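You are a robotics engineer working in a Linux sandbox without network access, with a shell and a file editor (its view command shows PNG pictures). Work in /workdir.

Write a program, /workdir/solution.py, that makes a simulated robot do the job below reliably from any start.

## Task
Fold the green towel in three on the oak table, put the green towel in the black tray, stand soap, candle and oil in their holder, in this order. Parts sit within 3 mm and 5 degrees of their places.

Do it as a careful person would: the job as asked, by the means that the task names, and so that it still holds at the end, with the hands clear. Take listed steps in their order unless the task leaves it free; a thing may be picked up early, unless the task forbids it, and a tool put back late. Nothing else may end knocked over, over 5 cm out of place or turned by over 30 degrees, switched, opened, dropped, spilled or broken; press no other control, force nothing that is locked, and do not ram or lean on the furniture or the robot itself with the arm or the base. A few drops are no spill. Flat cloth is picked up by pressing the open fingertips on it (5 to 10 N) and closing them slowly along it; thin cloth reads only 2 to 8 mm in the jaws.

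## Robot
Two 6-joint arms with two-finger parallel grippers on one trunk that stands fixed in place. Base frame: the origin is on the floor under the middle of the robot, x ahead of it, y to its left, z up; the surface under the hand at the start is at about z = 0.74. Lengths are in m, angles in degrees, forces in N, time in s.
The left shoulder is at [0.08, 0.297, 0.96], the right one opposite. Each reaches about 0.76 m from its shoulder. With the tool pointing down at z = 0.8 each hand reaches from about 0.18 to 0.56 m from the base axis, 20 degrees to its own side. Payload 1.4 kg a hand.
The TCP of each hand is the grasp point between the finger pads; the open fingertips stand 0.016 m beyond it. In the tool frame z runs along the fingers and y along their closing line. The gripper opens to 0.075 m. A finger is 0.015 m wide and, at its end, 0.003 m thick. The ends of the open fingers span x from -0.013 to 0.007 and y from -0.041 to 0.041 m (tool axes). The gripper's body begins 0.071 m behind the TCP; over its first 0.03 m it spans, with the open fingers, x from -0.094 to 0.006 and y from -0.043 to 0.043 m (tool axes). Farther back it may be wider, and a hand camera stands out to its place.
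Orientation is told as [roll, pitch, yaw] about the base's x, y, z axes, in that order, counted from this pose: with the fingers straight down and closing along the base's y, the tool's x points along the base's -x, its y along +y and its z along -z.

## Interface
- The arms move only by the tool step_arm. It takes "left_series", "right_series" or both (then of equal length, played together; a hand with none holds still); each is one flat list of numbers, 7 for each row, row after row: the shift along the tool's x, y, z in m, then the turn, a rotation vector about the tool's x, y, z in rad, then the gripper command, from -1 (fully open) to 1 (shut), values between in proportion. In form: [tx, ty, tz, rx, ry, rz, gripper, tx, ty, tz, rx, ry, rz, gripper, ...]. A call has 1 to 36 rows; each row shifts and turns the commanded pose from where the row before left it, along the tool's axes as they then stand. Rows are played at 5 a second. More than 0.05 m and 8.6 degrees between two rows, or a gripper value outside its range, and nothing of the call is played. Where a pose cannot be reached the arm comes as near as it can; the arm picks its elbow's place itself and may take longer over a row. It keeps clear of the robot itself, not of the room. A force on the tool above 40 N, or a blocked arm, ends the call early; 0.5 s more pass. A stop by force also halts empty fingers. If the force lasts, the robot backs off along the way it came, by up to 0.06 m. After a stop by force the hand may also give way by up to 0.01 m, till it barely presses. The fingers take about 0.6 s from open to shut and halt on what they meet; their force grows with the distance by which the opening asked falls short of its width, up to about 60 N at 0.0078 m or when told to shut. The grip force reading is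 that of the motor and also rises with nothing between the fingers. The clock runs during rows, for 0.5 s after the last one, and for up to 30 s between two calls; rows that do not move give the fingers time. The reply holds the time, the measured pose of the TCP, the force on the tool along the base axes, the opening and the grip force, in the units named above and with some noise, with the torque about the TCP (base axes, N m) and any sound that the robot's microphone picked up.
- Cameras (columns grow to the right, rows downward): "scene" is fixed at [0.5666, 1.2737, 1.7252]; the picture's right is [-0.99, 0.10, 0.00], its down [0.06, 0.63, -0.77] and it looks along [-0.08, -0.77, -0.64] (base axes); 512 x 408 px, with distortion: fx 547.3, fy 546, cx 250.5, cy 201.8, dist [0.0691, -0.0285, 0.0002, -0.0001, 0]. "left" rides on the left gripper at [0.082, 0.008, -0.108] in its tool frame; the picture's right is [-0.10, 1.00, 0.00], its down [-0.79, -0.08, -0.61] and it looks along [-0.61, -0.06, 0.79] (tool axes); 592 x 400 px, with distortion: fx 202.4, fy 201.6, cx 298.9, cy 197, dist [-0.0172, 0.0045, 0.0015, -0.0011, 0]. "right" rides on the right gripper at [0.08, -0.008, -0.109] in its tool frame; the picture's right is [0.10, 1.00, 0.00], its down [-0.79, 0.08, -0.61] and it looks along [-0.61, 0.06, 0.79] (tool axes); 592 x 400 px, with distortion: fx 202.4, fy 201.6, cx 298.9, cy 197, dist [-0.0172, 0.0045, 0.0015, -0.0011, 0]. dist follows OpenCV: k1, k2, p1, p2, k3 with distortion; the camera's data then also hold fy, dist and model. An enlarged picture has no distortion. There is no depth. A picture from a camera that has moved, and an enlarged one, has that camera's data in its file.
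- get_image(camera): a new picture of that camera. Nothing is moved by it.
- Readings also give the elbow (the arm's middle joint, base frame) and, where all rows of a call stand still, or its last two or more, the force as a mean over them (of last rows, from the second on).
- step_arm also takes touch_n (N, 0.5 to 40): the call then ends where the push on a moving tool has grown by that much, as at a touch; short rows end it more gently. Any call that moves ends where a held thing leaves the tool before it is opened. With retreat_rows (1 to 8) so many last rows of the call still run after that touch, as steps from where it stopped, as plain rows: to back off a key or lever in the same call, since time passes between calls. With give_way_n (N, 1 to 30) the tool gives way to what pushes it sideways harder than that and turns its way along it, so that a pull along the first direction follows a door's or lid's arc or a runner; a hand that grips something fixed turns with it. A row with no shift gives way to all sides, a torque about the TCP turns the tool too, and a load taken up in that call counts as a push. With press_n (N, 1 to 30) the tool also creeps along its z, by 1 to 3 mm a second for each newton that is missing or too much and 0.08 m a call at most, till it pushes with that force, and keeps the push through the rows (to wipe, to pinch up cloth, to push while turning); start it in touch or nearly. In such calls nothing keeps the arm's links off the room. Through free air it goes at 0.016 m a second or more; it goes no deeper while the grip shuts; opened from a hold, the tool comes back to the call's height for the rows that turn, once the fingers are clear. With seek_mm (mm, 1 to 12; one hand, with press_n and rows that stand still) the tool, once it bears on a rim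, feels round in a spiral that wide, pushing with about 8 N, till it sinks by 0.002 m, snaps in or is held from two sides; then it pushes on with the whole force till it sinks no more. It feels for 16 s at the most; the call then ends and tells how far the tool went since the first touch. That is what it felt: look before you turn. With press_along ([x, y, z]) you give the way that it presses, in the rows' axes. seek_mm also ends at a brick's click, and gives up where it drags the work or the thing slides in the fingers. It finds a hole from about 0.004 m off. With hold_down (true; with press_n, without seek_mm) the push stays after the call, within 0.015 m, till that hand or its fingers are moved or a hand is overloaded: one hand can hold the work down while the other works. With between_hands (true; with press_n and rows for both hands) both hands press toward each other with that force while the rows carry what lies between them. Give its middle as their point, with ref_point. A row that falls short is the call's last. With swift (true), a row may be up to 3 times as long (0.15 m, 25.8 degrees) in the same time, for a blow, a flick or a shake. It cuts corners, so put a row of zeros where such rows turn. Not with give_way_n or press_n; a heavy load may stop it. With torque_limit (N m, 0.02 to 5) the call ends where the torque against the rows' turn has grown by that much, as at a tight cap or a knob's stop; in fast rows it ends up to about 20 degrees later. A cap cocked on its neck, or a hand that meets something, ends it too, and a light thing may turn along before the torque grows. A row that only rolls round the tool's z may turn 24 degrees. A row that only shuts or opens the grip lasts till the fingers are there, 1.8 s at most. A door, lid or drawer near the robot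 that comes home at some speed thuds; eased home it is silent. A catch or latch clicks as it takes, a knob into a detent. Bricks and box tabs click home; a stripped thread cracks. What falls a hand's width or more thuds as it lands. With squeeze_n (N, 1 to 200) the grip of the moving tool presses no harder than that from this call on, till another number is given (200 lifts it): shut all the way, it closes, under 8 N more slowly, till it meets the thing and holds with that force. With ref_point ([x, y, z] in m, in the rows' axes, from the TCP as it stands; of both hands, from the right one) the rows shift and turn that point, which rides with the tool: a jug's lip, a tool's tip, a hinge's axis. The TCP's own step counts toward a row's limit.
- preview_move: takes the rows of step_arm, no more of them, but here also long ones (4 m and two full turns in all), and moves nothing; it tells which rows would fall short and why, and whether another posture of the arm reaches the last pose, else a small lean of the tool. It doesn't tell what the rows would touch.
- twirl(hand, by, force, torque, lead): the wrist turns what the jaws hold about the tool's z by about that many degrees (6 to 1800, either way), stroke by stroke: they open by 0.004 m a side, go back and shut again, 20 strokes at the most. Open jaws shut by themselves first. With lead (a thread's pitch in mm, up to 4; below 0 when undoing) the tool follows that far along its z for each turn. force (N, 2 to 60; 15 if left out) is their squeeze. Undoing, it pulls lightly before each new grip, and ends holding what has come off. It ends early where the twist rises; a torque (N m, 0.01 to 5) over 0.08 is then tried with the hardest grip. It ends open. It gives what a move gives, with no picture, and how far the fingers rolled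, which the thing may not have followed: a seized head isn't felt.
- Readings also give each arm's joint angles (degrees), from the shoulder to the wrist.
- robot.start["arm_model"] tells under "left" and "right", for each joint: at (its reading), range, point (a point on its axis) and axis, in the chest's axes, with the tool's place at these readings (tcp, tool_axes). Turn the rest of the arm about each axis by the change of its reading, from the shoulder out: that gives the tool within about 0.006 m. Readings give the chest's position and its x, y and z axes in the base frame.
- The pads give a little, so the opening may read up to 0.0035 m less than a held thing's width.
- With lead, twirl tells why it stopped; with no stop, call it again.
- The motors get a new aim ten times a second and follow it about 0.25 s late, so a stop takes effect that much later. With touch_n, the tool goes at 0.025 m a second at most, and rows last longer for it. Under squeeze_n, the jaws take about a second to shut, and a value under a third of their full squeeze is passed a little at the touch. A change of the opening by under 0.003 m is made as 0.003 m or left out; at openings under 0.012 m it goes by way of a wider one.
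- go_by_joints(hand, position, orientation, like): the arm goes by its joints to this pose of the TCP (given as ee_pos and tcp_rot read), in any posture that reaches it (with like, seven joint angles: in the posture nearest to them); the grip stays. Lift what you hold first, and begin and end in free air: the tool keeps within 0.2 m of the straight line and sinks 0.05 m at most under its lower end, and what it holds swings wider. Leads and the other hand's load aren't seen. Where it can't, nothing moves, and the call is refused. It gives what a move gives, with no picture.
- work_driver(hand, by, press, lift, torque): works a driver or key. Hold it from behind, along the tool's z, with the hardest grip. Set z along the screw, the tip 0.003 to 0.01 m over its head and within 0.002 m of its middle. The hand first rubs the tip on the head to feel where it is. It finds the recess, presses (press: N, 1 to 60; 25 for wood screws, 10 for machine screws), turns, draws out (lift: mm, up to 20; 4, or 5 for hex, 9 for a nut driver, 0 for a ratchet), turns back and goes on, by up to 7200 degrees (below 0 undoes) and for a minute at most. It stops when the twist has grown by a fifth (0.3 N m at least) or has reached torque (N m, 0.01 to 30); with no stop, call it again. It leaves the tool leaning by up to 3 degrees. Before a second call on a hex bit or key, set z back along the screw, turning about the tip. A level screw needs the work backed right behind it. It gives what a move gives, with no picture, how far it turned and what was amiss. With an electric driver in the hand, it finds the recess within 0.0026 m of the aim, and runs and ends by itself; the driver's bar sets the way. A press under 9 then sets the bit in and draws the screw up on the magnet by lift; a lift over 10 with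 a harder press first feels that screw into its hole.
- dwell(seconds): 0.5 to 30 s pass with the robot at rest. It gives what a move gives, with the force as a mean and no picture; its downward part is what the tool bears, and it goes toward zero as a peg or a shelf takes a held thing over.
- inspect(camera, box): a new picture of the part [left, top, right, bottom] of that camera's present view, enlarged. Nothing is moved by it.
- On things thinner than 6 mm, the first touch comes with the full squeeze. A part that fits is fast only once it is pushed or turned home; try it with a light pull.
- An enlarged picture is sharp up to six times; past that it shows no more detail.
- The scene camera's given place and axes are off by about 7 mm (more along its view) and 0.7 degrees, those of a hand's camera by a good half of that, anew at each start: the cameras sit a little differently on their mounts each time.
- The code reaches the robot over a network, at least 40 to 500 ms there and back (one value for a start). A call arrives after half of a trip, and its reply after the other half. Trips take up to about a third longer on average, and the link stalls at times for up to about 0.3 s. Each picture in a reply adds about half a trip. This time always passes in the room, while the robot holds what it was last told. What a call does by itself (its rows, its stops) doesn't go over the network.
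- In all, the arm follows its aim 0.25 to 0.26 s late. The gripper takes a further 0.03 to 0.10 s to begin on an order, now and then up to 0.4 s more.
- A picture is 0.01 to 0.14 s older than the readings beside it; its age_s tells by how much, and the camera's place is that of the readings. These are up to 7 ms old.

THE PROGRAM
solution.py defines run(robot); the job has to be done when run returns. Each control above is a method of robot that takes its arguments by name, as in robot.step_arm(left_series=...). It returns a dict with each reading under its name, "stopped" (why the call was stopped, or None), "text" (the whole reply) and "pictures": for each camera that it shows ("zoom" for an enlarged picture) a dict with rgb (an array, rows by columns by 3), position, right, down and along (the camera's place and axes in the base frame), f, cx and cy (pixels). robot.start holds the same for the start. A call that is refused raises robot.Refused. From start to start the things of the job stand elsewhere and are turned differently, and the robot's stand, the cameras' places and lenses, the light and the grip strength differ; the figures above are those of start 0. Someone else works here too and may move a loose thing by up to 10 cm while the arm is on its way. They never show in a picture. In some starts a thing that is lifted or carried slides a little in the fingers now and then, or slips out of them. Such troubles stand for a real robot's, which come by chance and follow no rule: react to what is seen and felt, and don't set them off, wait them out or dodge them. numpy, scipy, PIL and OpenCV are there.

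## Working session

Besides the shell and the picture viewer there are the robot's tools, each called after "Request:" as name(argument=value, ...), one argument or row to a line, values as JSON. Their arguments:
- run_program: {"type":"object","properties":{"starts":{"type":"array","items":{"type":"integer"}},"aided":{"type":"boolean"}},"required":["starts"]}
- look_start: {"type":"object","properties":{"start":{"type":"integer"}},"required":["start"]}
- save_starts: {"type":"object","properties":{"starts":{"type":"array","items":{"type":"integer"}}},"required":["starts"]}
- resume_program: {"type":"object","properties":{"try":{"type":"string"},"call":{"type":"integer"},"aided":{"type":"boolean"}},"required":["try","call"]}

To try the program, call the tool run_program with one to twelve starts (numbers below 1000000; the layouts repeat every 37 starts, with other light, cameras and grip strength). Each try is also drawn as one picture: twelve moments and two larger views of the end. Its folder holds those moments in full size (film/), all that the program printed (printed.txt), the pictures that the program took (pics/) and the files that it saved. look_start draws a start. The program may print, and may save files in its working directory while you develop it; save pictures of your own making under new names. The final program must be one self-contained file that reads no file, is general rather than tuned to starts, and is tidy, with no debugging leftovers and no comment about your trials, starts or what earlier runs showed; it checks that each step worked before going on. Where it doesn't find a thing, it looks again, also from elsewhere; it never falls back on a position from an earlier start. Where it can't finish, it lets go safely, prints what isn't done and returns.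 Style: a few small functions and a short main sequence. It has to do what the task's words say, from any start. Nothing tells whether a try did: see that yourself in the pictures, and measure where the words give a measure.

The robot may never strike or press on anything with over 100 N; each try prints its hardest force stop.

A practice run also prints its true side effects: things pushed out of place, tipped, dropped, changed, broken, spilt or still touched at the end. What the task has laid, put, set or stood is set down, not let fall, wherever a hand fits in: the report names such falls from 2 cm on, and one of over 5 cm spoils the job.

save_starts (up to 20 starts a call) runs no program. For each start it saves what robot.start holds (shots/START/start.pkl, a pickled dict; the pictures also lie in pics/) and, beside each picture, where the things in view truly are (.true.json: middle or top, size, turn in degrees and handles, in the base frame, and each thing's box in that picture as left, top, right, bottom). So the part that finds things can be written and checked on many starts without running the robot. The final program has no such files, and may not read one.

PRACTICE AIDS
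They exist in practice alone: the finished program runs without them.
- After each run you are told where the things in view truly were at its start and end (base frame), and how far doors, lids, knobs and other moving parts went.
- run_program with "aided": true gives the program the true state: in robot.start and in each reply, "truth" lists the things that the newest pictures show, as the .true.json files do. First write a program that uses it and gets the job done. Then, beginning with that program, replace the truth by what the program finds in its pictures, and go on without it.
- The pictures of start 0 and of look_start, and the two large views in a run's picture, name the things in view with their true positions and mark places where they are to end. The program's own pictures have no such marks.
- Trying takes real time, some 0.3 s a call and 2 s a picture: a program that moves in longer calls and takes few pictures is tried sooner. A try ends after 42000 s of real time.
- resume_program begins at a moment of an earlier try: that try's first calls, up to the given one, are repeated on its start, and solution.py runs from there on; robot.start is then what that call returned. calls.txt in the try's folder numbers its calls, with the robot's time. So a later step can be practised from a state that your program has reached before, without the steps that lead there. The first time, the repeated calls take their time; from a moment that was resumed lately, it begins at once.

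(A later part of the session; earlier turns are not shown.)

```bash
cd /workdir; cat dev/p8_items.py dev/p9_main.py
```

```text
# ---------------------------------------------------------------- handling the items

GRIP_HEIGHT = {"soap": 0.042, "candle": 0.04, "oil": 0.044}
RING_WIDTH = {"candle": 0.053, "oil": 0.04}
LIFT, SQUEEZE = 0.07, 30
Hold = namedtuple("Hold", "cost T width")
Transfer = namedtuple("Transfer", "cost arm pick place")


def strain(arm, T, opening, obstacles):
    """How awkward a pose is for picking or placing; infinite if it is out of reach or too near to something."""
    if abs(T[2, 1]) > 0.5 or T[2, 2] > -0.4 or not (arm.reaches(T, 7) and arm.reaches(shifted(T, LIFT * UP), 5)):
        return np.inf
    gap = min(clearance(T, opening, obstacles), lowest_point(T) - TABLE + 0.003)
    if gap < 0.004:
        return np.inf
    q, slack = joints_for(arm.shoulder, T)
    return 3 * (1 + T[2, 2] + abs(T[2, 1])) + max(0, 1 - gap / 0.015) + max(0, 1 - slack / 25) + 0.05 * abs(q[5])


def blocks_view(T, point, obstacles):
    """Whether something stands between a hand's camera and a point."""
    sight = np.linspace(point, apply(T, CAMERA_PLACE), 12)[3:]
    return distance.cdist(sight, obstacles).min() < 0.012


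def best_holds(cell, arm, item, T, spare):
    """For each kind of grip, the least awkward hold on an item in some pose, with the jaws so much wider than it."""
    holds, obstacles = {}, cell.obstacles(item)
    obstacles = obstacles[np.argsort(np.linalg.norm(obstacles - T[:3, 3], axis=1))[:700]]
    for yaw, tilt in product(range(0, 360, 90 if item.name == "soap" else 15), range(-90, 140, 5)):
        back = (0.011 if item.name == "soap" else 0.008) * (abs(tilt) > 40)
        grip = pose(GRIP_HEIGHT[item.name] * UP, tool(rad(yaw), rad(tilt))) @ pose(-back * UP)
        width = item.size[1 if yaw % 180 == 0 else 0]
        cost = strain(arm, T @ grip, min(width + spare, WIDEST), obstacles) + 0.7 * (width > 0.05) - min(tilt, 0) / 30
        if cost < holds.get((tilt, width), [np.inf])[0]:
            cost += 0.4 * blocks_view(T @ grip, T[:3, 3], obstacles)
            holds[tilt, width] = min(holds.get((tilt, width), (np.inf,)), Hold(cost, T @ grip, width), key=lambda hold: hold[0])
    return holds


def best_transfer(cell, item, start, goal):
    """The best way to take an item from one pose to another with one grip; None if there is none."""
    choices = []
    for arm in cell.arms:
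        if max(norm(T[:3, 3] - arm.shoulder) for T in (start, goal)) < 0.8:
            picks, places = best_holds(cell, arm, item, start, 0.025), best_holds(cell, arm, item, goal, 0.012)
            choices += [Transfer(picks[kind].cost + 1.5 * places[kind].cost, arm, picks[kind], places[kind])
                        for kind in picks if kind in places]
    return min(choices, key=lambda transfer: transfer.cost, default=None)


def seat_of(cell, item):
    return cell.holder.T @ pose([*SEATS[item.name], PLATE])


def free_places(cell, item, keep_lane_free):
    """Places on the table with room for an item, the handiest first."""
    places = plan_grid(pose([0.4, 0.2, TABLE]), 0.6, 0.03).reshape(-1, 3)
    room = np.minimum(distance.cdist(places[:, :2], np.vstack([cell.obstacles(item), cell.heap])[:, :2]).min(1),
                      -outside(cell.table.T, TABLE_SIZE, places))
    depth = keep_lane_free * np.maximum(intrusion(cell, cell.lane, places) + 0.003, 0)
    good = (room > (item.size[0] / 2 + 0.02 if stands(item) else 0.07)) & (outside(cell.tray.T, TRAY_SIZE, places) > 0) & (depth < 0.05)
    reach = np.min([np.linalg.norm((places - arm.shoulder)[:, :2], axis=1) for arm in cell.arms], axis=0)
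    cost = np.linalg.norm(places - item.middle, axis=1) + 2 * np.abs(reach - 0.4) - 5 * np.minimum(room, 0.085) + 40 * depth
    return [places[i] for i in np.argsort(cost) if good[i] and 0.2 < reach[i] < 0.6][:25]


def way_aside(cell, item, keep_lane_free):
    """A transfer that stands an item on a free place, if possible one from which it can go on to its seat."""
    transfers = []
    for place, yaw in product(free_places(cell, item, keep_lane_free), rad(range(0, 180 if item.name == "soap" else 1, 45))):
        T = upright(place, cell.left.bearing(place) + yaw)
        transfer = best_transfer(cell, item, item.T, T)
        if transfer and best_transfer(cell, item, T, seat_of(cell, item)):
            return transfer
        transfers += [transfer] if transfer else []
        if keep_lane_free and len(transfers) > 11:
            break
    return transfers[0] if transfers else None


def way_round(cell, item):
    """A transfer that lays a fallen item down so that it can be stood up from there."""
    for place, arm, side in product(free_places(cell, item, False), cell.arms, (-1, 1)):
        yaw = arm.bearing(place) + side * np.pi / 2
        if best_transfer(cell, item, lying(item, place, yaw), upright(place, yaw + np.pi / 2)):
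            transfer = best_transfer(cell, item, item.T, lying(item, place, yaw))
            if transfer:
                return transfer
    return None


def grasp(arm, T, width):
    """Go down to a hold and close the jaws on something of a known width."""
    move({arm: [shifted(T, rise * UP) for rise in (0.035, 0.005)]}, step=0.02)
    settle(arm, T, 0.0015)
    if norm((arm.T - T)[:3, 3]) > 0.007:
        raise Failed("the hand does not get down to its hold")
    play({arm: [(arm.read, 0)] * 3}, squeeze_n=SQUEEZE)
    if abs(arm.width - width) > 0.006:
        raise Failed("the fingers close on something else or on nothing")


def pick(cell, item, transfer):
    """Look at an item from just above its hold, and take it; returns its pose in the hand."""
    arm, hold, before = transfer.arm, transfer.pick, item.T
    grip, arm.opening = inverse(before) @ hold.T, WIDEST
    park(arm.other)
    travel({arm: shifted(hold.T, LIFT * UP)}, rest=2)
    view = close_view(cell, arm, item)
    share = sharpen(item, view)
    show_fit(view, [item], 'pick'); log('pick', round(share, 2), (1000 * (item.T - before)[:2, 3]).round(1)); dump(cell, 'pick', view, item) #D
    if share < 0.45 or norm((item.T - before)[:3, 3]) > 0.015:
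        raise Failed(f"the {item.name} is not where it was")
    if item.name != "soap" and item.T[2, 2] > 0.5:
        item.T = pose(item.T[:3, 3], before[:3, :3])
    arm.opening = min(hold.width + 0.025, WIDEST)
    grasp(arm, item.T @ grip, hold.width)
    held = inverse(arm.T) @ item.T
    return shifted(held, [0, -apply(held, GRIP_HEIGHT[item.name] * UP)[1], 0])


def bring(cell, arm, item, held, T):
    """Carry a held item to a pose, low over the table and rising over what is in the way."""
    obstacles = np.vstack([cell.obstacles(item), cell.heap])

    def lifted(U):
        for rise in np.arange(0, 0.2, 0.01):
            V = shifted(U, rise * UP)
            load = apply(V @ held, item.own_skin)
            if (min(load[:, 2].min(), lowest_point(V)) > TABLE + 0.018 and clearance(V, arm.width, obstacles) > 0.012
                    and distance.cdist(load * [1, 1, 0.6], obstacles * [1, 1, 0.6]).min() > 0.018):
                break
        return V

    goal = T @ inverse(held)
    ends = lifted(shifted(arm.T, 0.02 * UP)), lifted(goal)
    stations = [lifted(arm.eased(U)) for U in arm.arc(ends[1], ends[0], 24)]
    heights = ndimage.maximum_filter1d([U[2, 3] for U in [ends[0]] + stations], 3)
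    stations = [arm.raised(shifted(U, (z - U[2, 3]) * UP), TABLE) for U, z in zip([ends[0]] + stations, heights)]
    move({arm: stations + [goal]}, step=0.025, rest=2)
    item.T = arm.T @ held


def has_slid(item, held, before, after):
    """Whether the edges of a held item have shifted between two views from the hand that holds it."""
    where = before.cover(apply(before.hand @ held, item.shape), 2) & ~before.hidden
    old, new = (np.minimum(np.linalg.norm(np.gradient(np.log(cv2.merge(view.smooth) + 0.05), axis=(0, 1)), axis=(0, 3)), 0.12)
                for view in (before, after))
    likeness, shift = max((np.corrcoef(old[where], np.roll(new, rows, 0)[where])[0, 1], rows) for rows in range(-12, 13))
    log('load', round(likeness, 2), shift); shot(np.hstack([img8(v)[100:320, 220:380] for v in (before, after)]), 'held') #D
    return likeness < 0.3 or abs(shift) > 2


def holder_in_place(cell, cameras):
    """Whether one of some cameras sees the holder about where it was; if so, its pose is made more exact."""
    before = cell.holder.T
    for camera in cameras:
        view = close_view(cell, camera, cell.holder, 0.02)
        likeness = fit_holder(cell.holder, view, (0.003, 0.003, 0.003 * (camera is not cell.scene), 0.02))
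        show_fit(view, [cell.holder], 'seat'); log('holder', round(likeness, 2), (1000 * (cell.holder.T - before)[:3, 3]).round(1), camera.name, 'true', true_error(cell, cell.holder)); dump(cell, 'seat', view, cell.holder) #D
        if likeness > 0.5:
            cell.holder.T = blend(before, cell.holder.T, 1 if camera is cell.scene else 0.7)
            return True
        cell.holder.T = before
    return False


def look_at_holder(cell, arm):
    if not holder_in_place(cell, (arm, cell.scene)):
        raise Failed("the holder is not where it was")


def likeliest_offset(misses):
    """Where the seat most likely is, given the offsets at which an item has landed on its rim."""
    spots = plan_grid(pose(0), 0.008, 0.0005).reshape(-1, 3)
    chance = np.exp(-(spots ** 2).sum(1) / 0.004 ** 2)
    for miss in misses:
        chance *= 1 - 0.9 * np.exp(-((spots - at(miss, 0)) ** 2).sum(1) / 0.0016 ** 2)
    return spots[np.argmax(chance)]


def tap(arm, T):
    """Press a held item down toward a pose, with a wiggle if it catches halfway; returns where it ends, from that pose."""
    press([arm], 4, [0] * 15)
    if 0.003 < (arm.T - T)[2, 3] < 0.007:
        press([arm], 6, [0] * 12, wiggle=0.002)
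        log('wiggled') #D
    return (arm.T - T)[:3, 3]


def feel_in(arm, T):
    """Lower a held item into a pose; where it lands on the rim, lift it and try a little to the side."""
    aim, drift, ends = np.zeros(3), np.zeros(3), []
    for _ in range(20):
        settle(arm, shifted(T, at(aim - drift, 0.019)), 0.0007)
        above = (arm.T - T)[:3, 3]
        ends.append(tap(arm, T))
        log('tap', (1000 * above).round(1), (1000 * ends[-1]).round(1)) #D
        floor = max(0.0035, max(end[2] for end in ends) - 0.0085)
        if ends[-1][2] < floor:
            return
        aim = next((end for end in ends[-3:] if end[2] < floor), likeliest_offset(ends))
        drift += (ends[-1] - above - drift) / min(len(ends) + 0.3, 3)
        move({arm: [shifted(arm.T, 0.016 * UP)]}, step=0.01)
    raise Failed("the item does not go into its seat")


def release(arm):
    set_jaws([arm], min(arm.width + 0.012, WIDEST), 3, squeeze_n=200)
    move({arm: [shifted(arm.T, 0.02 * UP), arm.raised(shifted(arm.T, LIFT * UP), TABLE)]}, step=0.02)


def set_on_table(cell, arm, item, held, T):
    bring(cell, arm, item, held, shifted(T, 0.02 * UP))
    press([arm], 3, [0] * 22)
    item.T = pose(at(apply(arm.T, held[:3, 3]), T[2, 3]), T[:3, :3])
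    release(arm)


def set_aside(cell, item, keep_lane_free):
    transfer = way_aside(cell, item, keep_lane_free) or not stands(item) and way_round(cell, item)
    if not transfer:
        raise Failed(f"the {item.name} is out of reach")
    goal = transfer.place.T @ inverse(transfer.pick.T) @ item.T
    log('ASIDE', item.name, transfer.arm.name, item.T[:2, 3], goal[:2, 3], 'tilt', round(np.degrees(np.arccos(-transfer.place.T[2, 2])))) #D
    set_on_table(cell, transfer.arm, item, pick(cell, item, transfer), goal)


def is_seen(cell, camera, item):
    view = close_view(cell, camera, item)
    show_fit(view, [item], 'placed'); log('SEATED', camera.name, round(top_shows(item, view), 2), true_in_holder(cell, item)); dump(cell, 'placed', view, item) #D
    return top_shows(item, view) > 0.6


def prepare_transfer(cell, item):
    """Set an item down elsewhere, if need be, till one grip takes it to its seat; returns that transfer."""
    for _ in range(4):
        transfer = stands(item) and best_transfer(cell, item, item.T, seat_of(cell, item))
        if transfer:
            return transfer
        set_aside(cell, item, False)
    raise Failed(f"the {item.name} cannot be brought to its seat")


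def stand_in_holder(cell, item):
    transfer = prepare_transfer(cell, item)
    arm, origin = transfer.arm, item.T
    log('PLAN', item.name, arm.name, 'tilt', round(np.degrees(np.arccos(-transfer.place.T[2, 2]))), transfer.place.width, round(transfer.cost, 2)) #D
    place = inverse(cell.holder.T) @ transfer.place.T @ inverse(transfer.pick.T) @ item.T
    held, first_view = pick(cell, item, transfer), arm.look()
    try:
        bring(cell, arm, item, held, shifted(cell.holder.T @ place, 0.04 * UP))
        if has_slid(item, held, first_view, arm.look()):
            held = held @ pose(-0.012 * UP)
            raise Failed(f"the {item.name} has slid in the fingers")
        look_at_holder(cell, arm)
        feel_in(arm, cell.holder.T @ place @ inverse(held))
    except Failed:
        if abs(arm.width - transfer.pick.width) < 0.006:
            set_on_table(cell, arm, item, held, origin)
        raise
    release(arm)
    item.T = cell.holder.T @ place
    seen = is_seen(cell, arm, item)
    park(arm)
    if not (seen or is_seen(cell, cell.scene, item)):
        raise Failed(f"the {item.name} does not stand in its seat")
    cell.seated[item] = place


def seating_strain(cell, T):
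    """How awkward the worst seat is to fill, with the holder in some pose."""
    poses, costs = {thing: thing.T for thing in cell.things.values()}, []
    cell.holder.T = T
    for item in cell.items:
        item.T = seat_of(cell, item)
        costs.append(min([hold.cost for arm in cell.arms for hold in best_holds(cell, arm, item, item.T, 0.012).values()] + [9]))
    for thing in poses:
        thing.T = poses[thing]
    return norm(np.square(costs)) ** 0.5


def draw_holder_near(cell):
    """Where its seats are at the very end of the reach, take the holder by a ring and slide it a little nearer."""
    holder, arm = cell.holder, nearest_arm(cell, cell.holder.middle)
    log('STRAIN', round(seating_strain(cell, holder.T), 2)) #D
    if seating_strain(cell, holder.T) < 2.8 or norm((holder.T - cell.holder_home)[:3, 3]) > 0.02:
        return
    nearer = shifted(cell.holder_home, -0.041 * heading(arm.bearing(holder.middle)))
    goal = min((nearer @ upright(0, yaw) for yaw in rad((0, 20, -20))), key=lambda T: seating_strain(cell, T))
    name = min(RING_WIDTH, key=lambda name: norm(apply(holder.T, [*SEATS[name], 0]) - arm.shoulder))
    T = arm.leaning(apply(holder.T, [*SEATS[name], PLATE + 0.008]), slack=10)
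    if T is None or any(outside(goal, HOLDER_SIZE, item.middle) < 0.035 for item in cell.items):
        return
    grip, arm.opening = inverse(holder.T) @ T, RING_WIDTH[name] + 0.012
    travel({arm: shifted(T, 0.05 * UP)}, rest=2)
    look_at_holder(cell, arm)
    grasp(arm, holder.T @ grip, RING_WIDTH[name])
    handshot(arm, 'ring') #D
    move({arm: [pose(at(goal[:3, 3], holder.T[2, 3]), goal[:3, :3]) @ grip]}, step=0.008, rest=2)
    release(arm)
    survey(cell, [cell.holder])
    log('DRAWN', (holder.T - goal)[:2, 3], np.degrees(turn_between(goal, holder.T))[2], round(seating_strain(cell, holder.T), 2)) #D


def examine(cell, item):
    """Find an item by its colour, and see from close by whether it stands or has fallen over, and how."""
    before = item.middle
    survey(cell, [item], 0)
    arm, views = nearest_arm(cell, item.middle), [close_view(cell, cell.scene, item, 0.06)]
    look_down(arm, item.middle, 0.2)
    views.insert(0, close_view(cell, arm, item, 0.06))
    fit = fit_fallen(item, views, unit(at(item.middle - before, 0)))
    [(show_fit(v, [item], 'examine'), dump(cell, 'examine', v, item)) for v in views]; log('examine', item.name, round(fit, 2), item.T[:3, 2].round(2), true_error(cell, item)) #D
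    if fit < 0.6:
        raise Failed(f"the {item.name} cannot be made out")


def find_items(cell, closely):
    """Find the holder and the items that are not in it yet; after trouble, look at those from close by."""
    loose = [item for item in cell.items if item not in cell.seated]
    for item in loose if closely else ():
        examine(cell, item)
    survey(cell, ([] if closely else loose) + [cell.holder])
    log('SURVEY', true_error(cell, cell.holder)) #D
    for item, place in cell.seated.items():
        item.T = cell.holder.T @ place


# ---------------------------------------------------------------- the job

def clear_lane(cell, again):
    """Choose where to fold, and set the items that stand there aside."""
    if again:
        find_items(cell, True)
    plan = find_towel(cell)
    cell.lane, cell.heap = choose_lane(cell), plan.grid[::6, ::6][plan.mask[::6, ::6]] + 0.04 * UP
    log('LANE', cell.lane[:2, 3], round(np.degrees(azimuth(cell.lane[:3, 0])))) #D
    for item in sorted(cell.items, key=lambda item: -item.middle[1]):
        if intrusion(cell, cell.lane, item.middle) > 0:
            set_aside(cell, item, True)
    cell.heap = cell.heap[:0]
    save_state(cell, 'clear') #D


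def do_towel(cell, again):
    """Fold the towel, unless it still lies folded from the last try, and put it in the tray."""
    try:
        plan = find_towel(cell) if cell.folded else None
        cell.folded = cell.folded and is_folded(plan) and outside(cell.tray.T, TRAY_SIZE, plan.outline).min() > 0
        T = plan.box[0] if cell.folded else fold_towel(cell)
        cell.folded = True
        cell.extra['pack'] = T; save_state(cell, 'pack') #D
        lay_in_tray(cell, lift_folded(cell, T))
        if not lies_in_tray(cell):
            raise Failed("the towel does not lie folded in the tray")
    except Failed:
        log('TROUBLE', sys.exc_info()[1]); corners(cell, 'fail', [0.45, 0, 0.8], 0.5) #D
        put_down(cell)
        raise


def do_item(cell, again):
    """Stand the next of the items in the holder."""
    find_items(cell, again)
    if not cell.seated:
        draw_holder_near(cell)
    stand_in_holder(cell, cell.items[len(cell.seated)])


def persist(cell, step, tries):
    """Try a step till it works, opening the hands after each failure; returns whether it has worked."""
    for attempt in range(tries):
        try:
            step(cell, attempt > 0)
            return True
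        except Failed as trouble:
            print("Trouble:", trouble)
            log('FAILED', trouble, [x.name for x in traceback.extract_tb(trouble.__traceback__)][1:]) #D
            set_jaws(cell.arms, WIDEST, squeeze_n=200)
            save_state(cell, 'fail') #D
    return False


def run(robot):
    cell = Cell(robot)
    jobs = ["fold the towel in three and put it in the tray"] + [f"stand the {name} in the holder" for name in ITEMS]
    if persist(cell, get_bearings, 3) and persist(cell, clear_lane, 5) and persist(cell, do_towel, 6):
        jobs.pop(0)
        while jobs and persist(cell, do_item, 6):
            jobs.pop(0)
    persist(cell, lambda cell, again: park(*cell.arms), 2)
    for job in jobs:
        print("Not done:", job)
```

```bash
cd /workdir; cat dev/p4_cell.py dev/dbg.py
```

```text
# ---------------------------------------------------------------- the work place

CLEAR = TABLE + 0.13
TRUNK = rectangle(2 * DECK, DECK[2] - 0.01), np.vstack([ring(0.04, DECK[2]), ring(0.04, 1.45)])


class Cell:
    """The robot and what it knows of the things on the table."""

    def __init__(self, robot):
        self.robot = robot
        self.left, self.right = self.arms = Arm(robot, "left"), Arm(robot, "right")
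        self.left.other, self.right.other = self.right, self.left
        self.scene = SceneCamera(robot)
        self.things, self.lane, self.heap = new_things(), None, np.zeros((0, 3))
        self.folded, self.holder_home = False, None
        self.items = [self.things[name] for name in ITEMS]
        self.table, self.tray, self.holder = (self.things[name] for name in ("table", "tray", "holder"))
        self.seated = self.holder.load

    def obstacles(self, *left_out):
        return np.vstack([thing.skin for thing in self.things.values() if thing not in left_out + (self.table,)])


def way_to(arm, T):
    """Poses that lead up from the table, across above all things, and down to a pose."""
    start = arm.raised(arm.T, CLEAR)
    return [start] + [arm.eased(arm.raised(station, CLEAR)) for station in arm.arc(arm.raised(T, CLEAR), start)] + [T]


def travel(goals, rest=0):
    move({arm: way_to(arm, T) for arm, T in goals.items()}, step=0.045, rest=rest)


def park(*arms):
    """Take arms out of the way, first apart if they stand close together."""
    if len(arms) == 2 and gap_between({arm: arm.T for arm in arms}) < 0.03:
        move({arm: [shifted(arm.T, [0, 0.035 * arm.side, 0.005])] for arm in arms})
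    goals = {arm: arm.parked() for arm in arms if norm(arm.T[:3, 3] - arm.parked()[:3, 3]) > 0.03}
    if goals:
        travel(goals)


def look_down(arm, point, height=0.32):
    """Take a hand over a point of the table, or as near to that as it can, and look at the point."""
    toward = arm.bearing(point)
    for back, aside, lower in sorted(product(np.arange(-0.1, 0.4, 0.03), np.arange(0, 0.2, 0.03), (0, 0.04, 0.08, 0.12)), key=norm):
        place = at(point, TABLE + height - lower) - back * heading(toward) + [0, aside * arm.side, 0]
        T = looking_at(at(point, TABLE), place, toward)
        if arm.allows(T) and all(arm.allows(U, -20, 0.035) for U in arm.arc(T)[-5:]):
            travel({arm: T}, rest=1)
            return arm.look()
    raise Failed(f"the {arm.name} hand finds no place to look from")


def surroundings(thing, border):
    return (thing.points[:, None] + ring(border, 0, count=8)).reshape(-1, 3)


def hidden_by_robot(cell, view):
    """The pixels of a view that the robot itself may take up."""
    image = view.hidden.astype(np.uint8)
    for part in TRUNK if view.source is cell.scene else ():
        image |= view.cover(part)
    for arm in cell.arms:
        balls = arm.balls(arm.T)[:10 if arm is view.source else None]
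        for ball in balls[apply(inverse(view.T), balls[:, :3])[:, 2] > 0.1]:
            middle = np.clip(view.pixels(ball[:3]), -1e4, 1e4).astype(int).tolist()
            cv2.circle(image, middle, int(ball[3] * view.scale(ball[:3])), 1, -1)
    return image > 0


def close_view(cell, camera, thing, border=0.03):
    """An enlarged view of a thing, without the parts that the arms or other items hide."""
    view = camera.zoom(camera.look(), surroundings(thing, border))
    view.hidden, eye = hidden_by_robot(cell, view), view.T[:3, 3]
    for item in cell.items:
        if item is not thing and (thing is cell.holder or norm(item.middle - eye) < norm(thing.middle - eye)):
            view.hidden |= view.cover(item.points, 0.003 * view.scale(item.middle))
    return view


def spot(cell, thing, view):
    return {"tray": spot_tray, "holder": spot_holder}.get(thing.name, spot_item)(thing, view, cell.table)


def scene_views(cell, view):
    """The scene camera's view and enlarged parts of it that cover the table, each with the whole view."""
    yield view, view
    for y, x in product((0.4, 0.05, -0.35), (-0.17, 0.17)):
        yield cell.scene.zoom(view, apply(cell.table.T, rectangle((0.42, 0.46), 0.03, (x, y)))), view


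def nearest_arm(cell, point):
    return min(cell.arms, key=lambda arm: norm(point - arm.shoulder))


def hand_views(cell, first):
    """Views of the whole table from the hands' cameras, beginning at a point."""
    points = apply(cell.table.T, list(product((-0.24, -0.06, 0.12), (0.35, 0.0, -0.35), [0.0])))
    for point in [first] + sorted(points, key=lambda point: norm(point - first)):
        arm = nearest_arm(cell, point)
        park(arm.other)
        yield (look_down(arm, point),) * 2


def find(cell, thing, overview, least):
    """Look for a thing with the scene camera, then with the hands' cameras; returns a close view that it matches well enough."""
    before, large = thing.T, thing is cell.tray
    for part, whole in chain(scene_views(cell, overview), hand_views(cell, (cell.table if before is None else thing).middle)):
        part.hidden = hidden_by_robot(cell, part)
        if spot(cell, thing, part):
            close = whole.source.zoom(whole, surroundings(thing, 0.04))
            close.hidden = hidden_by_robot(cell, close)
            share = sharpen(thing, close)
            shown = sample(~close.hidden, close.pixels(thing.skin)).mean()
            log('find', thing.name, whole.source.name, round(share, 2), round(shown, 2)); dump(cell, 'find', close, thing) #D
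            if share >= least and shown > (0.45 if large else 0.8):
                park(*cell.arms)
                return close
        thing.T = before
    raise Failed(f"the {thing.name} is not to be seen")


def survey(cell, things, least=0.5):
    """Find some things, with the arms out of the way; returns a view of each."""
    park(*cell.arms)
    overview = cell.scene.look()
    return {thing: find(cell, thing, overview, least) for thing in things}


def survey_all(cell):
    """Find the table and all things on it; returns a view of each."""
    park(*cell.arms)
    view = cell.scene.look()
    view.hidden = hidden_by_robot(cell, view)
    cell.table.T = best_rectangle(view, cell.table, view.mask("wood") * 0.5, rad(np.arange(-60, 61, 2)), 0.012)[1]
    refine(cell.table, [view], (0.03, 0.015, 0.008))
    return {cell.table: view, **survey(cell, [cell.tray, cell.holder] + cell.items)}


def tour(cell, arm):
    """Views of the things from many poses of one hand."""
    views = []
    for T in tour_poses(arm, cell.things):
        travel({arm: T}, rest=1)
        views.append(arm.look())
    park(arm)
    return views


def get_bearings(cell, again):
    """Find all things, and calibrate the arms and cameras on them while none of them moves."""
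    for camera in (*cell.arms, cell.scene) if again else ():
        camera.errors, cell.holder.T = 0 * camera.errors, None
    misfit = calibrate(survey_all(cell), [tour(cell, arm) for arm in cell.arms], cell.things)
    places = {thing: thing.middle for thing in [cell.tray, cell.holder] + cell.items[:2]}
    survey_all(cell)
    log("misfit", misfit, [round(1000 * norm(thing.middle - place)) for thing, place in places.items()]) #D
    if misfit > 1 or any(norm(thing.middle - place) > 0.012 for thing, place in places.items()):
        raise Failed("the cameras' views do not agree")
    cell.holder_home = cell.holder.T


# ---- development harness (not part of the final program)
import sys, time, pickle, traceback, os
np.set_printoptions(precision=3, suppress=True, linewidth=220)
NAMES={'table':'oak table','tray':'black tray','holder':'stone holder','soap':'guest soap','candle':'votive candle','oil':'bath oil','towel':'green towel'}
class Spy:
    def __init__(s, robot):
        s.r, s.start, s.Refused, s.n, s.truth, s.t0 = robot, robot.start, robot.Refused, 0, {}, time.time()
        s.note(robot.start)
    def note(s, r):
        for t in r.get('truth', []) or []: s.truth[t['name']] = t
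    def __getattr__(s, name):
        def call(**kw):
            t = time.time(); r = getattr(s.r, name)(**kw); s.n += 1; s.note(r)
            if 'time' in r and 'left_ee_pos' in r:
                arms = [a for a in ('left', 'right') if a + '_series' in kw]
                extra = [l for l in r['text'].split('\n') if 'short' in l or not l.startswith(('left', 'right', 'chest', 'time', 'stopped'))]
                print('  #%d t=%.0f/%.0f' % (s.n, r['time'], time.time() - s.t0), *['%s%d %s w%.1f F%s' % (a[0].upper(), len(kw[a + '_series']) // 7, np.array(r[a + '_ee_pos']), 1000 * r[a + '_grip_width'], np.round(r[a + '_ft_force']).astype(int)) for a in arms],
                      {k: v for k, v in kw.items() if 'series' not in k} or '', (r['stopped'] or '')[:110], extra or '', [r[a + '_joint angles'] for a in arms] if 'force on' in (r['stopped'] or '') or 'blocked' in (r['stopped'] or '') or 'short by' in r['text'] else '')
            return r
        return call
def log(*a): print(' '.join(map(str, a)).replace('np.float64', '').replace('array', ''))
def save_state(cell, tag):
    d = dict(n=cell.robot.n, read=[a.read[:3, 3] for a in cell.arms], first=cell.scene.first, errors=[c.errors for c in (cell.left, cell.right, cell.scene)], things={k: t.T for k, t in cell.things.items()},
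             opening=[a.opening for a in cell.arms], start=cell.robot.start, extra=getattr(cell, 'extra', {}), lane=cell.lane, home=cell.holder_home, seated={i.name: T for i, T in cell.seated.items()})
    pickle.dump(d, open('state_%s.pkl' % tag, 'wb')); pickle.dump(d, open('state_%s.%d.pkl' % (tag, cell.robot.n), 'wb')); print('STATE', tag, 'call', cell.robot.n)
def load_state(robot, tag):
    """Find the saved state that belongs to this resumed moment."""
    import glob
    now = robot.start
    for f in sorted(glob.glob('/workdir/runs/*/state_%s.*pkl' % tag), reverse=True):
        d = pickle.load(open(f, 'rb'))
        if 'read' not in d or max(norm(p - now[a + '_ee_pos']) for p, a in zip(d['read'], ('left', 'right'))) > 0.004: continue
        print('loaded', f)
        robot.start = d['start']; cell = Cell(robot); robot.n = d['n']
        for c, e in zip((cell.left, cell.right, cell.scene), d['errors']): c.errors = e
        for k, T in d['things'].items(): cell.things[k].T = T
        cell.holder_home = d.get('home', cell.holder.T)
        for a, o in zip(cell.arms, d['opening']): a.take(now); a.opening = o
        cell.extra, cell.lane, cell.seated = d['extra'], d.get('lane'), {cell.things[n]: T for n, T in d.get('seated', {}).items()}
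        return cell
def truth(cell, name):
    return cell.robot.truth.get(NAMES[name])
def mine(cell, p):
    """True points in the calibrated frame."""
    return apply(upright(0, cell.scene.errors[6]), p) + getattr(cell, 'extra', {}).get('gauge', 0)
def report_things(cell):
    cell.extra['gauge'] = 0
    cell.extra['gauge'] = at(np.mean([cell.things[n].T[:3, 3] - mine(cell, truth(cell, n)['centre']) for n in ('soap', 'candle')], 0), 0)
    for n, t in cell.things.items():
        k = truth(cell, n) or (cell.robot.truth.get('guest tray') if n == 'tray' else None)
        if k and t.T is not None:
            print('   ', n, ((t.T[:2, 3] - mine(cell, k.get('centre', k.get('top')))[:2]) * 1000).round(1),
                  round(wrap(np.degrees(azimuth(t.T[:3, 0]) - cell.scene.errors[6]) - k['yaw'] - (90 if n in ('table', 'tray') else 0), 360 if n == 'holder' else 180), 1))
def img8(v): return np.ascontiguousarray((np.clip(v.rgb if hasattr(v, 'rgb') else v, 0, 1) * 255).astype(np.uint8))
SHOT = [0]
def shot(im, tag):
    SHOT[0] += 1; cv2.imwrite('dbg_%02d_%s.png' % (SHOT[0], tag), (im if getattr(im, 'dtype', 0) == np.uint8 else img8(im))[..., ::-1])
def run(robot):
    sys.stdout = open('log.txt', 'w', buffering=1)
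    try: experiment(Spy(robot))
    except Exception: traceback.print_exc(file=sys.stdout); print('EXC', file=sys.stderr)
def corners(cell, tag=None, c=None, size=0.36):
    v = cell.scene.look()
    t = truth(cell, 'towel')
    k = mine(cell, np.array(t['own_corners'])) if t else np.zeros((0, 3))
    if tag:
        m = np.array(c)
        z = cell.scene.zoom(v, [m + d for d in ring(size, 0, count=8) * 0.8] + [m + [0, 0, 0.1]]); im = img8(z)
        for i, p in enumerate(z.pixels(k)): cv2.putText(im, str(i), tuple(np.clip(p, -999, 999).astype(int)), 0, 0.5, (255, 0, 0), 1)
        shot(im, tag)
    return k
def handshot(arm, tag):
    shot(img8(arm.look())[:300, 100:490].copy(), tag)
def show_plan(cell, plan, tag, marks=()):
    """Top view: robot at the bottom, its left on the left."""
    im = np.zeros((*plan.grid.shape[:2], 3), np.uint8)
    for v in plan.views:
        px = v.pixels(plan.grid); ok = v.shows(px, 1) & (sample(hidden_by_robot(cell, v), px) < 0.5); im[ok] = img8(sample(v.rgb, px))[ok]
    cv2.drawContours(im, cv2.findContours(plan.mask.astype(np.uint8), cv2.RETR_LIST, cv2.CHAIN_APPROX_NONE)[0], -1, (0, 0, 255), 1)
    px = lambda p: tuple(int(round(a)) for a in plan.cell_of(p))
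    for tip in plan.tips: cv2.line(im, px(tip.point), px(tip.point + 0.03 * tip.inward), (0, 255, 255), 1)
    for p in marks: cv2.circle(im, px(p), 7, (255, 255, 255), 1)
    t = truth(cell, 'towel')
    if t:
        for i, p in enumerate(mine(cell, np.array(t['own_corners']))): cv2.circle(im, px(p), 2, (255, 0, 0) if p[2] < 0.76 else (255, 0, 255), -1)
    shot(np.ascontiguousarray(im.transpose(1, 0, 2)[::-1, ::-1]), tag)
def true_pose(cell, thing):
    k = truth(cell, thing.name)
    if k and 'gauge' in cell.extra: return upright(mine(cell, k.get('centre', k.get('top'))), rad(k.get('yaw', 0)) + cell.scene.errors[6])
def true_error(cell, thing):
    T = true_pose(cell, thing)
    if T is not None: return np.r_[1000 * (thing.middle - T[:3, 3]), wrap(np.degrees(azimuth(thing.T[:3, 0]) - azimuth(T[:3, 0])), 180) * (thing.name in ('soap', 'holder'))].round(1)
def true_in_holder(cell, item):
    H, T = true_pose(cell, cell.holder), true_pose(cell, item)
    if T is not None:
        R = inverse(H) @ T; return item.name, (1000 * (R[:2, 3] - SEATS[item.name])).round(1), round(T[2, 3] - item.size[2] / 2 - TABLE, 4), round(wrap(np.degrees(azimuth(R[:3, 0])), 180), 1)
def show_fit(view, things, tag):
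    im = img8(view); im[view.hidden] //= 2
    for t in things:
        loops = [t.outline(view)] + ([rectangle(s, PLATE + h, SEATS[n]) if not r else ring(r, PLATE + h, SEATS[n]) for n, (s, r, h) in RIMS.items()] if t.name == 'holder' else [])
        for l in loops: cv2.polylines(im, [(np.clip(view.pixels(apply(t.T, l)), -1e4, 1e4) * 16).round().astype(np.int32)], True, (0, 255, 255), 1, cv2.LINE_AA, 4)
    shot(im, tag)
def in_tray(cell):
    t = truth(cell, 'towel')
    if not t: return ''
    F = true_pose(cell, cell.tray); F = F if F is not None else cell.tray.T @ upright(0, np.pi / 2)
    return (1000 * apply(inverse(F), mine(cell, t['centre']))[:2]).round()
def attempt(f, *a):
    try: return f(*a) or True
    except Failed as e: print('FAILED', f.__name__, e, [x.name for x in traceback.extract_tb(e.__traceback__)][1:])
def grips(cell):
    if 'truth' not in cell.robot.start: return ''
    k = corners(cell); out = []
    for a in filter(holds_cloth, cell.arms):
        d = np.linalg.norm(k - a.tip, axis=1); out.append('%s:c%d@%d' % (a.name[0], d.argmin(), 1000 * d.min()))
    return ' '.join(out)
def pack_truth(cell):
    t = truth(cell, 'towel')
    if not t: return ''
    k = mine(cell, np.array(t['own_corners'])); lo = k[np.argsort(k[:, 2])[:2]]; e = lo[0] - lo[1]; F = upright(at(lo.mean(0), TABLE), azimuth(e))
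    k = apply(inverse(F), k[np.argsort(k[:, 2])]); k[:, 1] = abs(k[:, 1])
    return (1000 * k).round().astype(int).tolist(), t['lies_open'], t['top_z']
def dump(cell, tag, view, thing):
    with open('views.pkl', 'ab') as f:
        pickle.dump(dict(tag=tag, name=thing.name, jpg=cv2.imencode('.jpg', img8(view), [1, 97, cv2.IMWRITE_JPEG_SAMPLING_FACTOR, cv2.IMWRITE_JPEG_SAMPLING_FACTOR_444])[1], T=view.T, f=view.f, c=view.c, hidden=np.packbits(view.hidden), hand=getattr(view, 'hand', None), things={k: t.T for k, t in cell.things.items()}, true=true_pose(cell, thing), raw=truth(cell, thing.name)), f)
def in_lane(cell):
    if 'truth' not in cell.robot.start: return ''
    k = apply(inverse(cell.lane), corners(cell)); k = k[np.argsort(k[:, 2])]
    k = np.vstack([p[np.argsort(-p[:, 1])] for p in (k[:2], k[2:])])
    return (1000 * k).round().astype(int).tolist()
def start_number(robot):
    p = np.array(robot.start['pictures']['scene']['position'])
    return min(map(int, os.listdir('/workdir/shots')), key=lambda n: norm(p - pickle.load(open('/workdir/shots/%d/start.pkl' % n, 'rb'))['pictures']['scene']['position']))
def quick_cell(robot):
    """A cell with the calibration of an earlier run of the same start."""
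    import glob
    cell = Cell(robot); cell.extra = {}; print('START', start_number(robot))
    for f in sorted(glob.glob('/workdir/runs/*/state_cal.pkl'), reverse=True):
        d = pickle.load(open(f, 'rb'))
        if 'first' in d and np.allclose(d['first'], cell.scene.first) and len(d['errors'][0]) == len(cell.left.errors):
            for c, e in zip((cell.left, cell.right, cell.scene), d['errors']): c.errors = e
            for k, T in d['things'].items(): cell.things[k].T = T
            cell.extra = d['extra']; break
    else:
        persist(cell, get_bearings, 3)
        if 'truth' in robot.start: report_things(cell)
    cell.holder_home = cell.holder.T
    save_state(cell, 'cal')
    return cell
def hang_shot(cell, holder, tag):
    arm = holder.other; ims = []
    for place in ([0.3, 0.28 * arm.side, holder.tip[2] - 0.17], [0.58, 0.25 * arm.side, holder.tip[2] - 0.17]):
        place = np.array(place); toward = azimuth(holder.tip - place)
        T = max((pose(place, tool(toward + rad(d), rad(t))) for d in (0, 10, -10, 20, -20) for t in (105, 95)), key=lambda T: min(arm.slack(T), 3))
        try: move({arm: arm.arc(T)}, rest=1)
        except Failed: pass
        ims.append(img8(arm.look())[:290, 170:430][::-1, ::-1])
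    shot(np.ascontiguousarray(np.hstack(ims)), tag)
    log('CORNERS', tag, (1000 * (corners(cell) - holder.tip)).round().astype(int).tolist())
def tauten(cell, n=10):
    L, R = cell.arms; pulls = []; d = unit(at(L.tip - R.tip, 0)); out = []
    for i in range(n):
        r = cell.robot.step_arm(left_series=[*(L.read[:3, :3].T @ d * 0.004), 0, 0, 0, 1] + [0, 0, 0, 0, 0, 0, 1], right_series=[*(R.read[:3, :3].T @ d * -0.004), 0, 0, 0, 1] + [0, 0, 0, 0, 0, 0, 1])
        L.take(r); R.take(r); pulls.append((np.array(r['right_ft_force']) - r['left_ft_force']) @ d / 2)
        out.append('%.3f:%.1f' % (norm(L.tip - R.tip), pulls[-1]))
        if pulls[-1] > min(pulls) + 3.5: break
    print('tauten', *out)
    return norm(L.tip - R.tip)
def corner_error(cell, p):
    t = truth(cell, 'towel')
    if not t: return ''
    k = mine(cell, np.array(t['own_corners'])); return (1000 * (p - k[np.linalg.norm(k - p, axis=1).argmin()])).round().astype(int)
```

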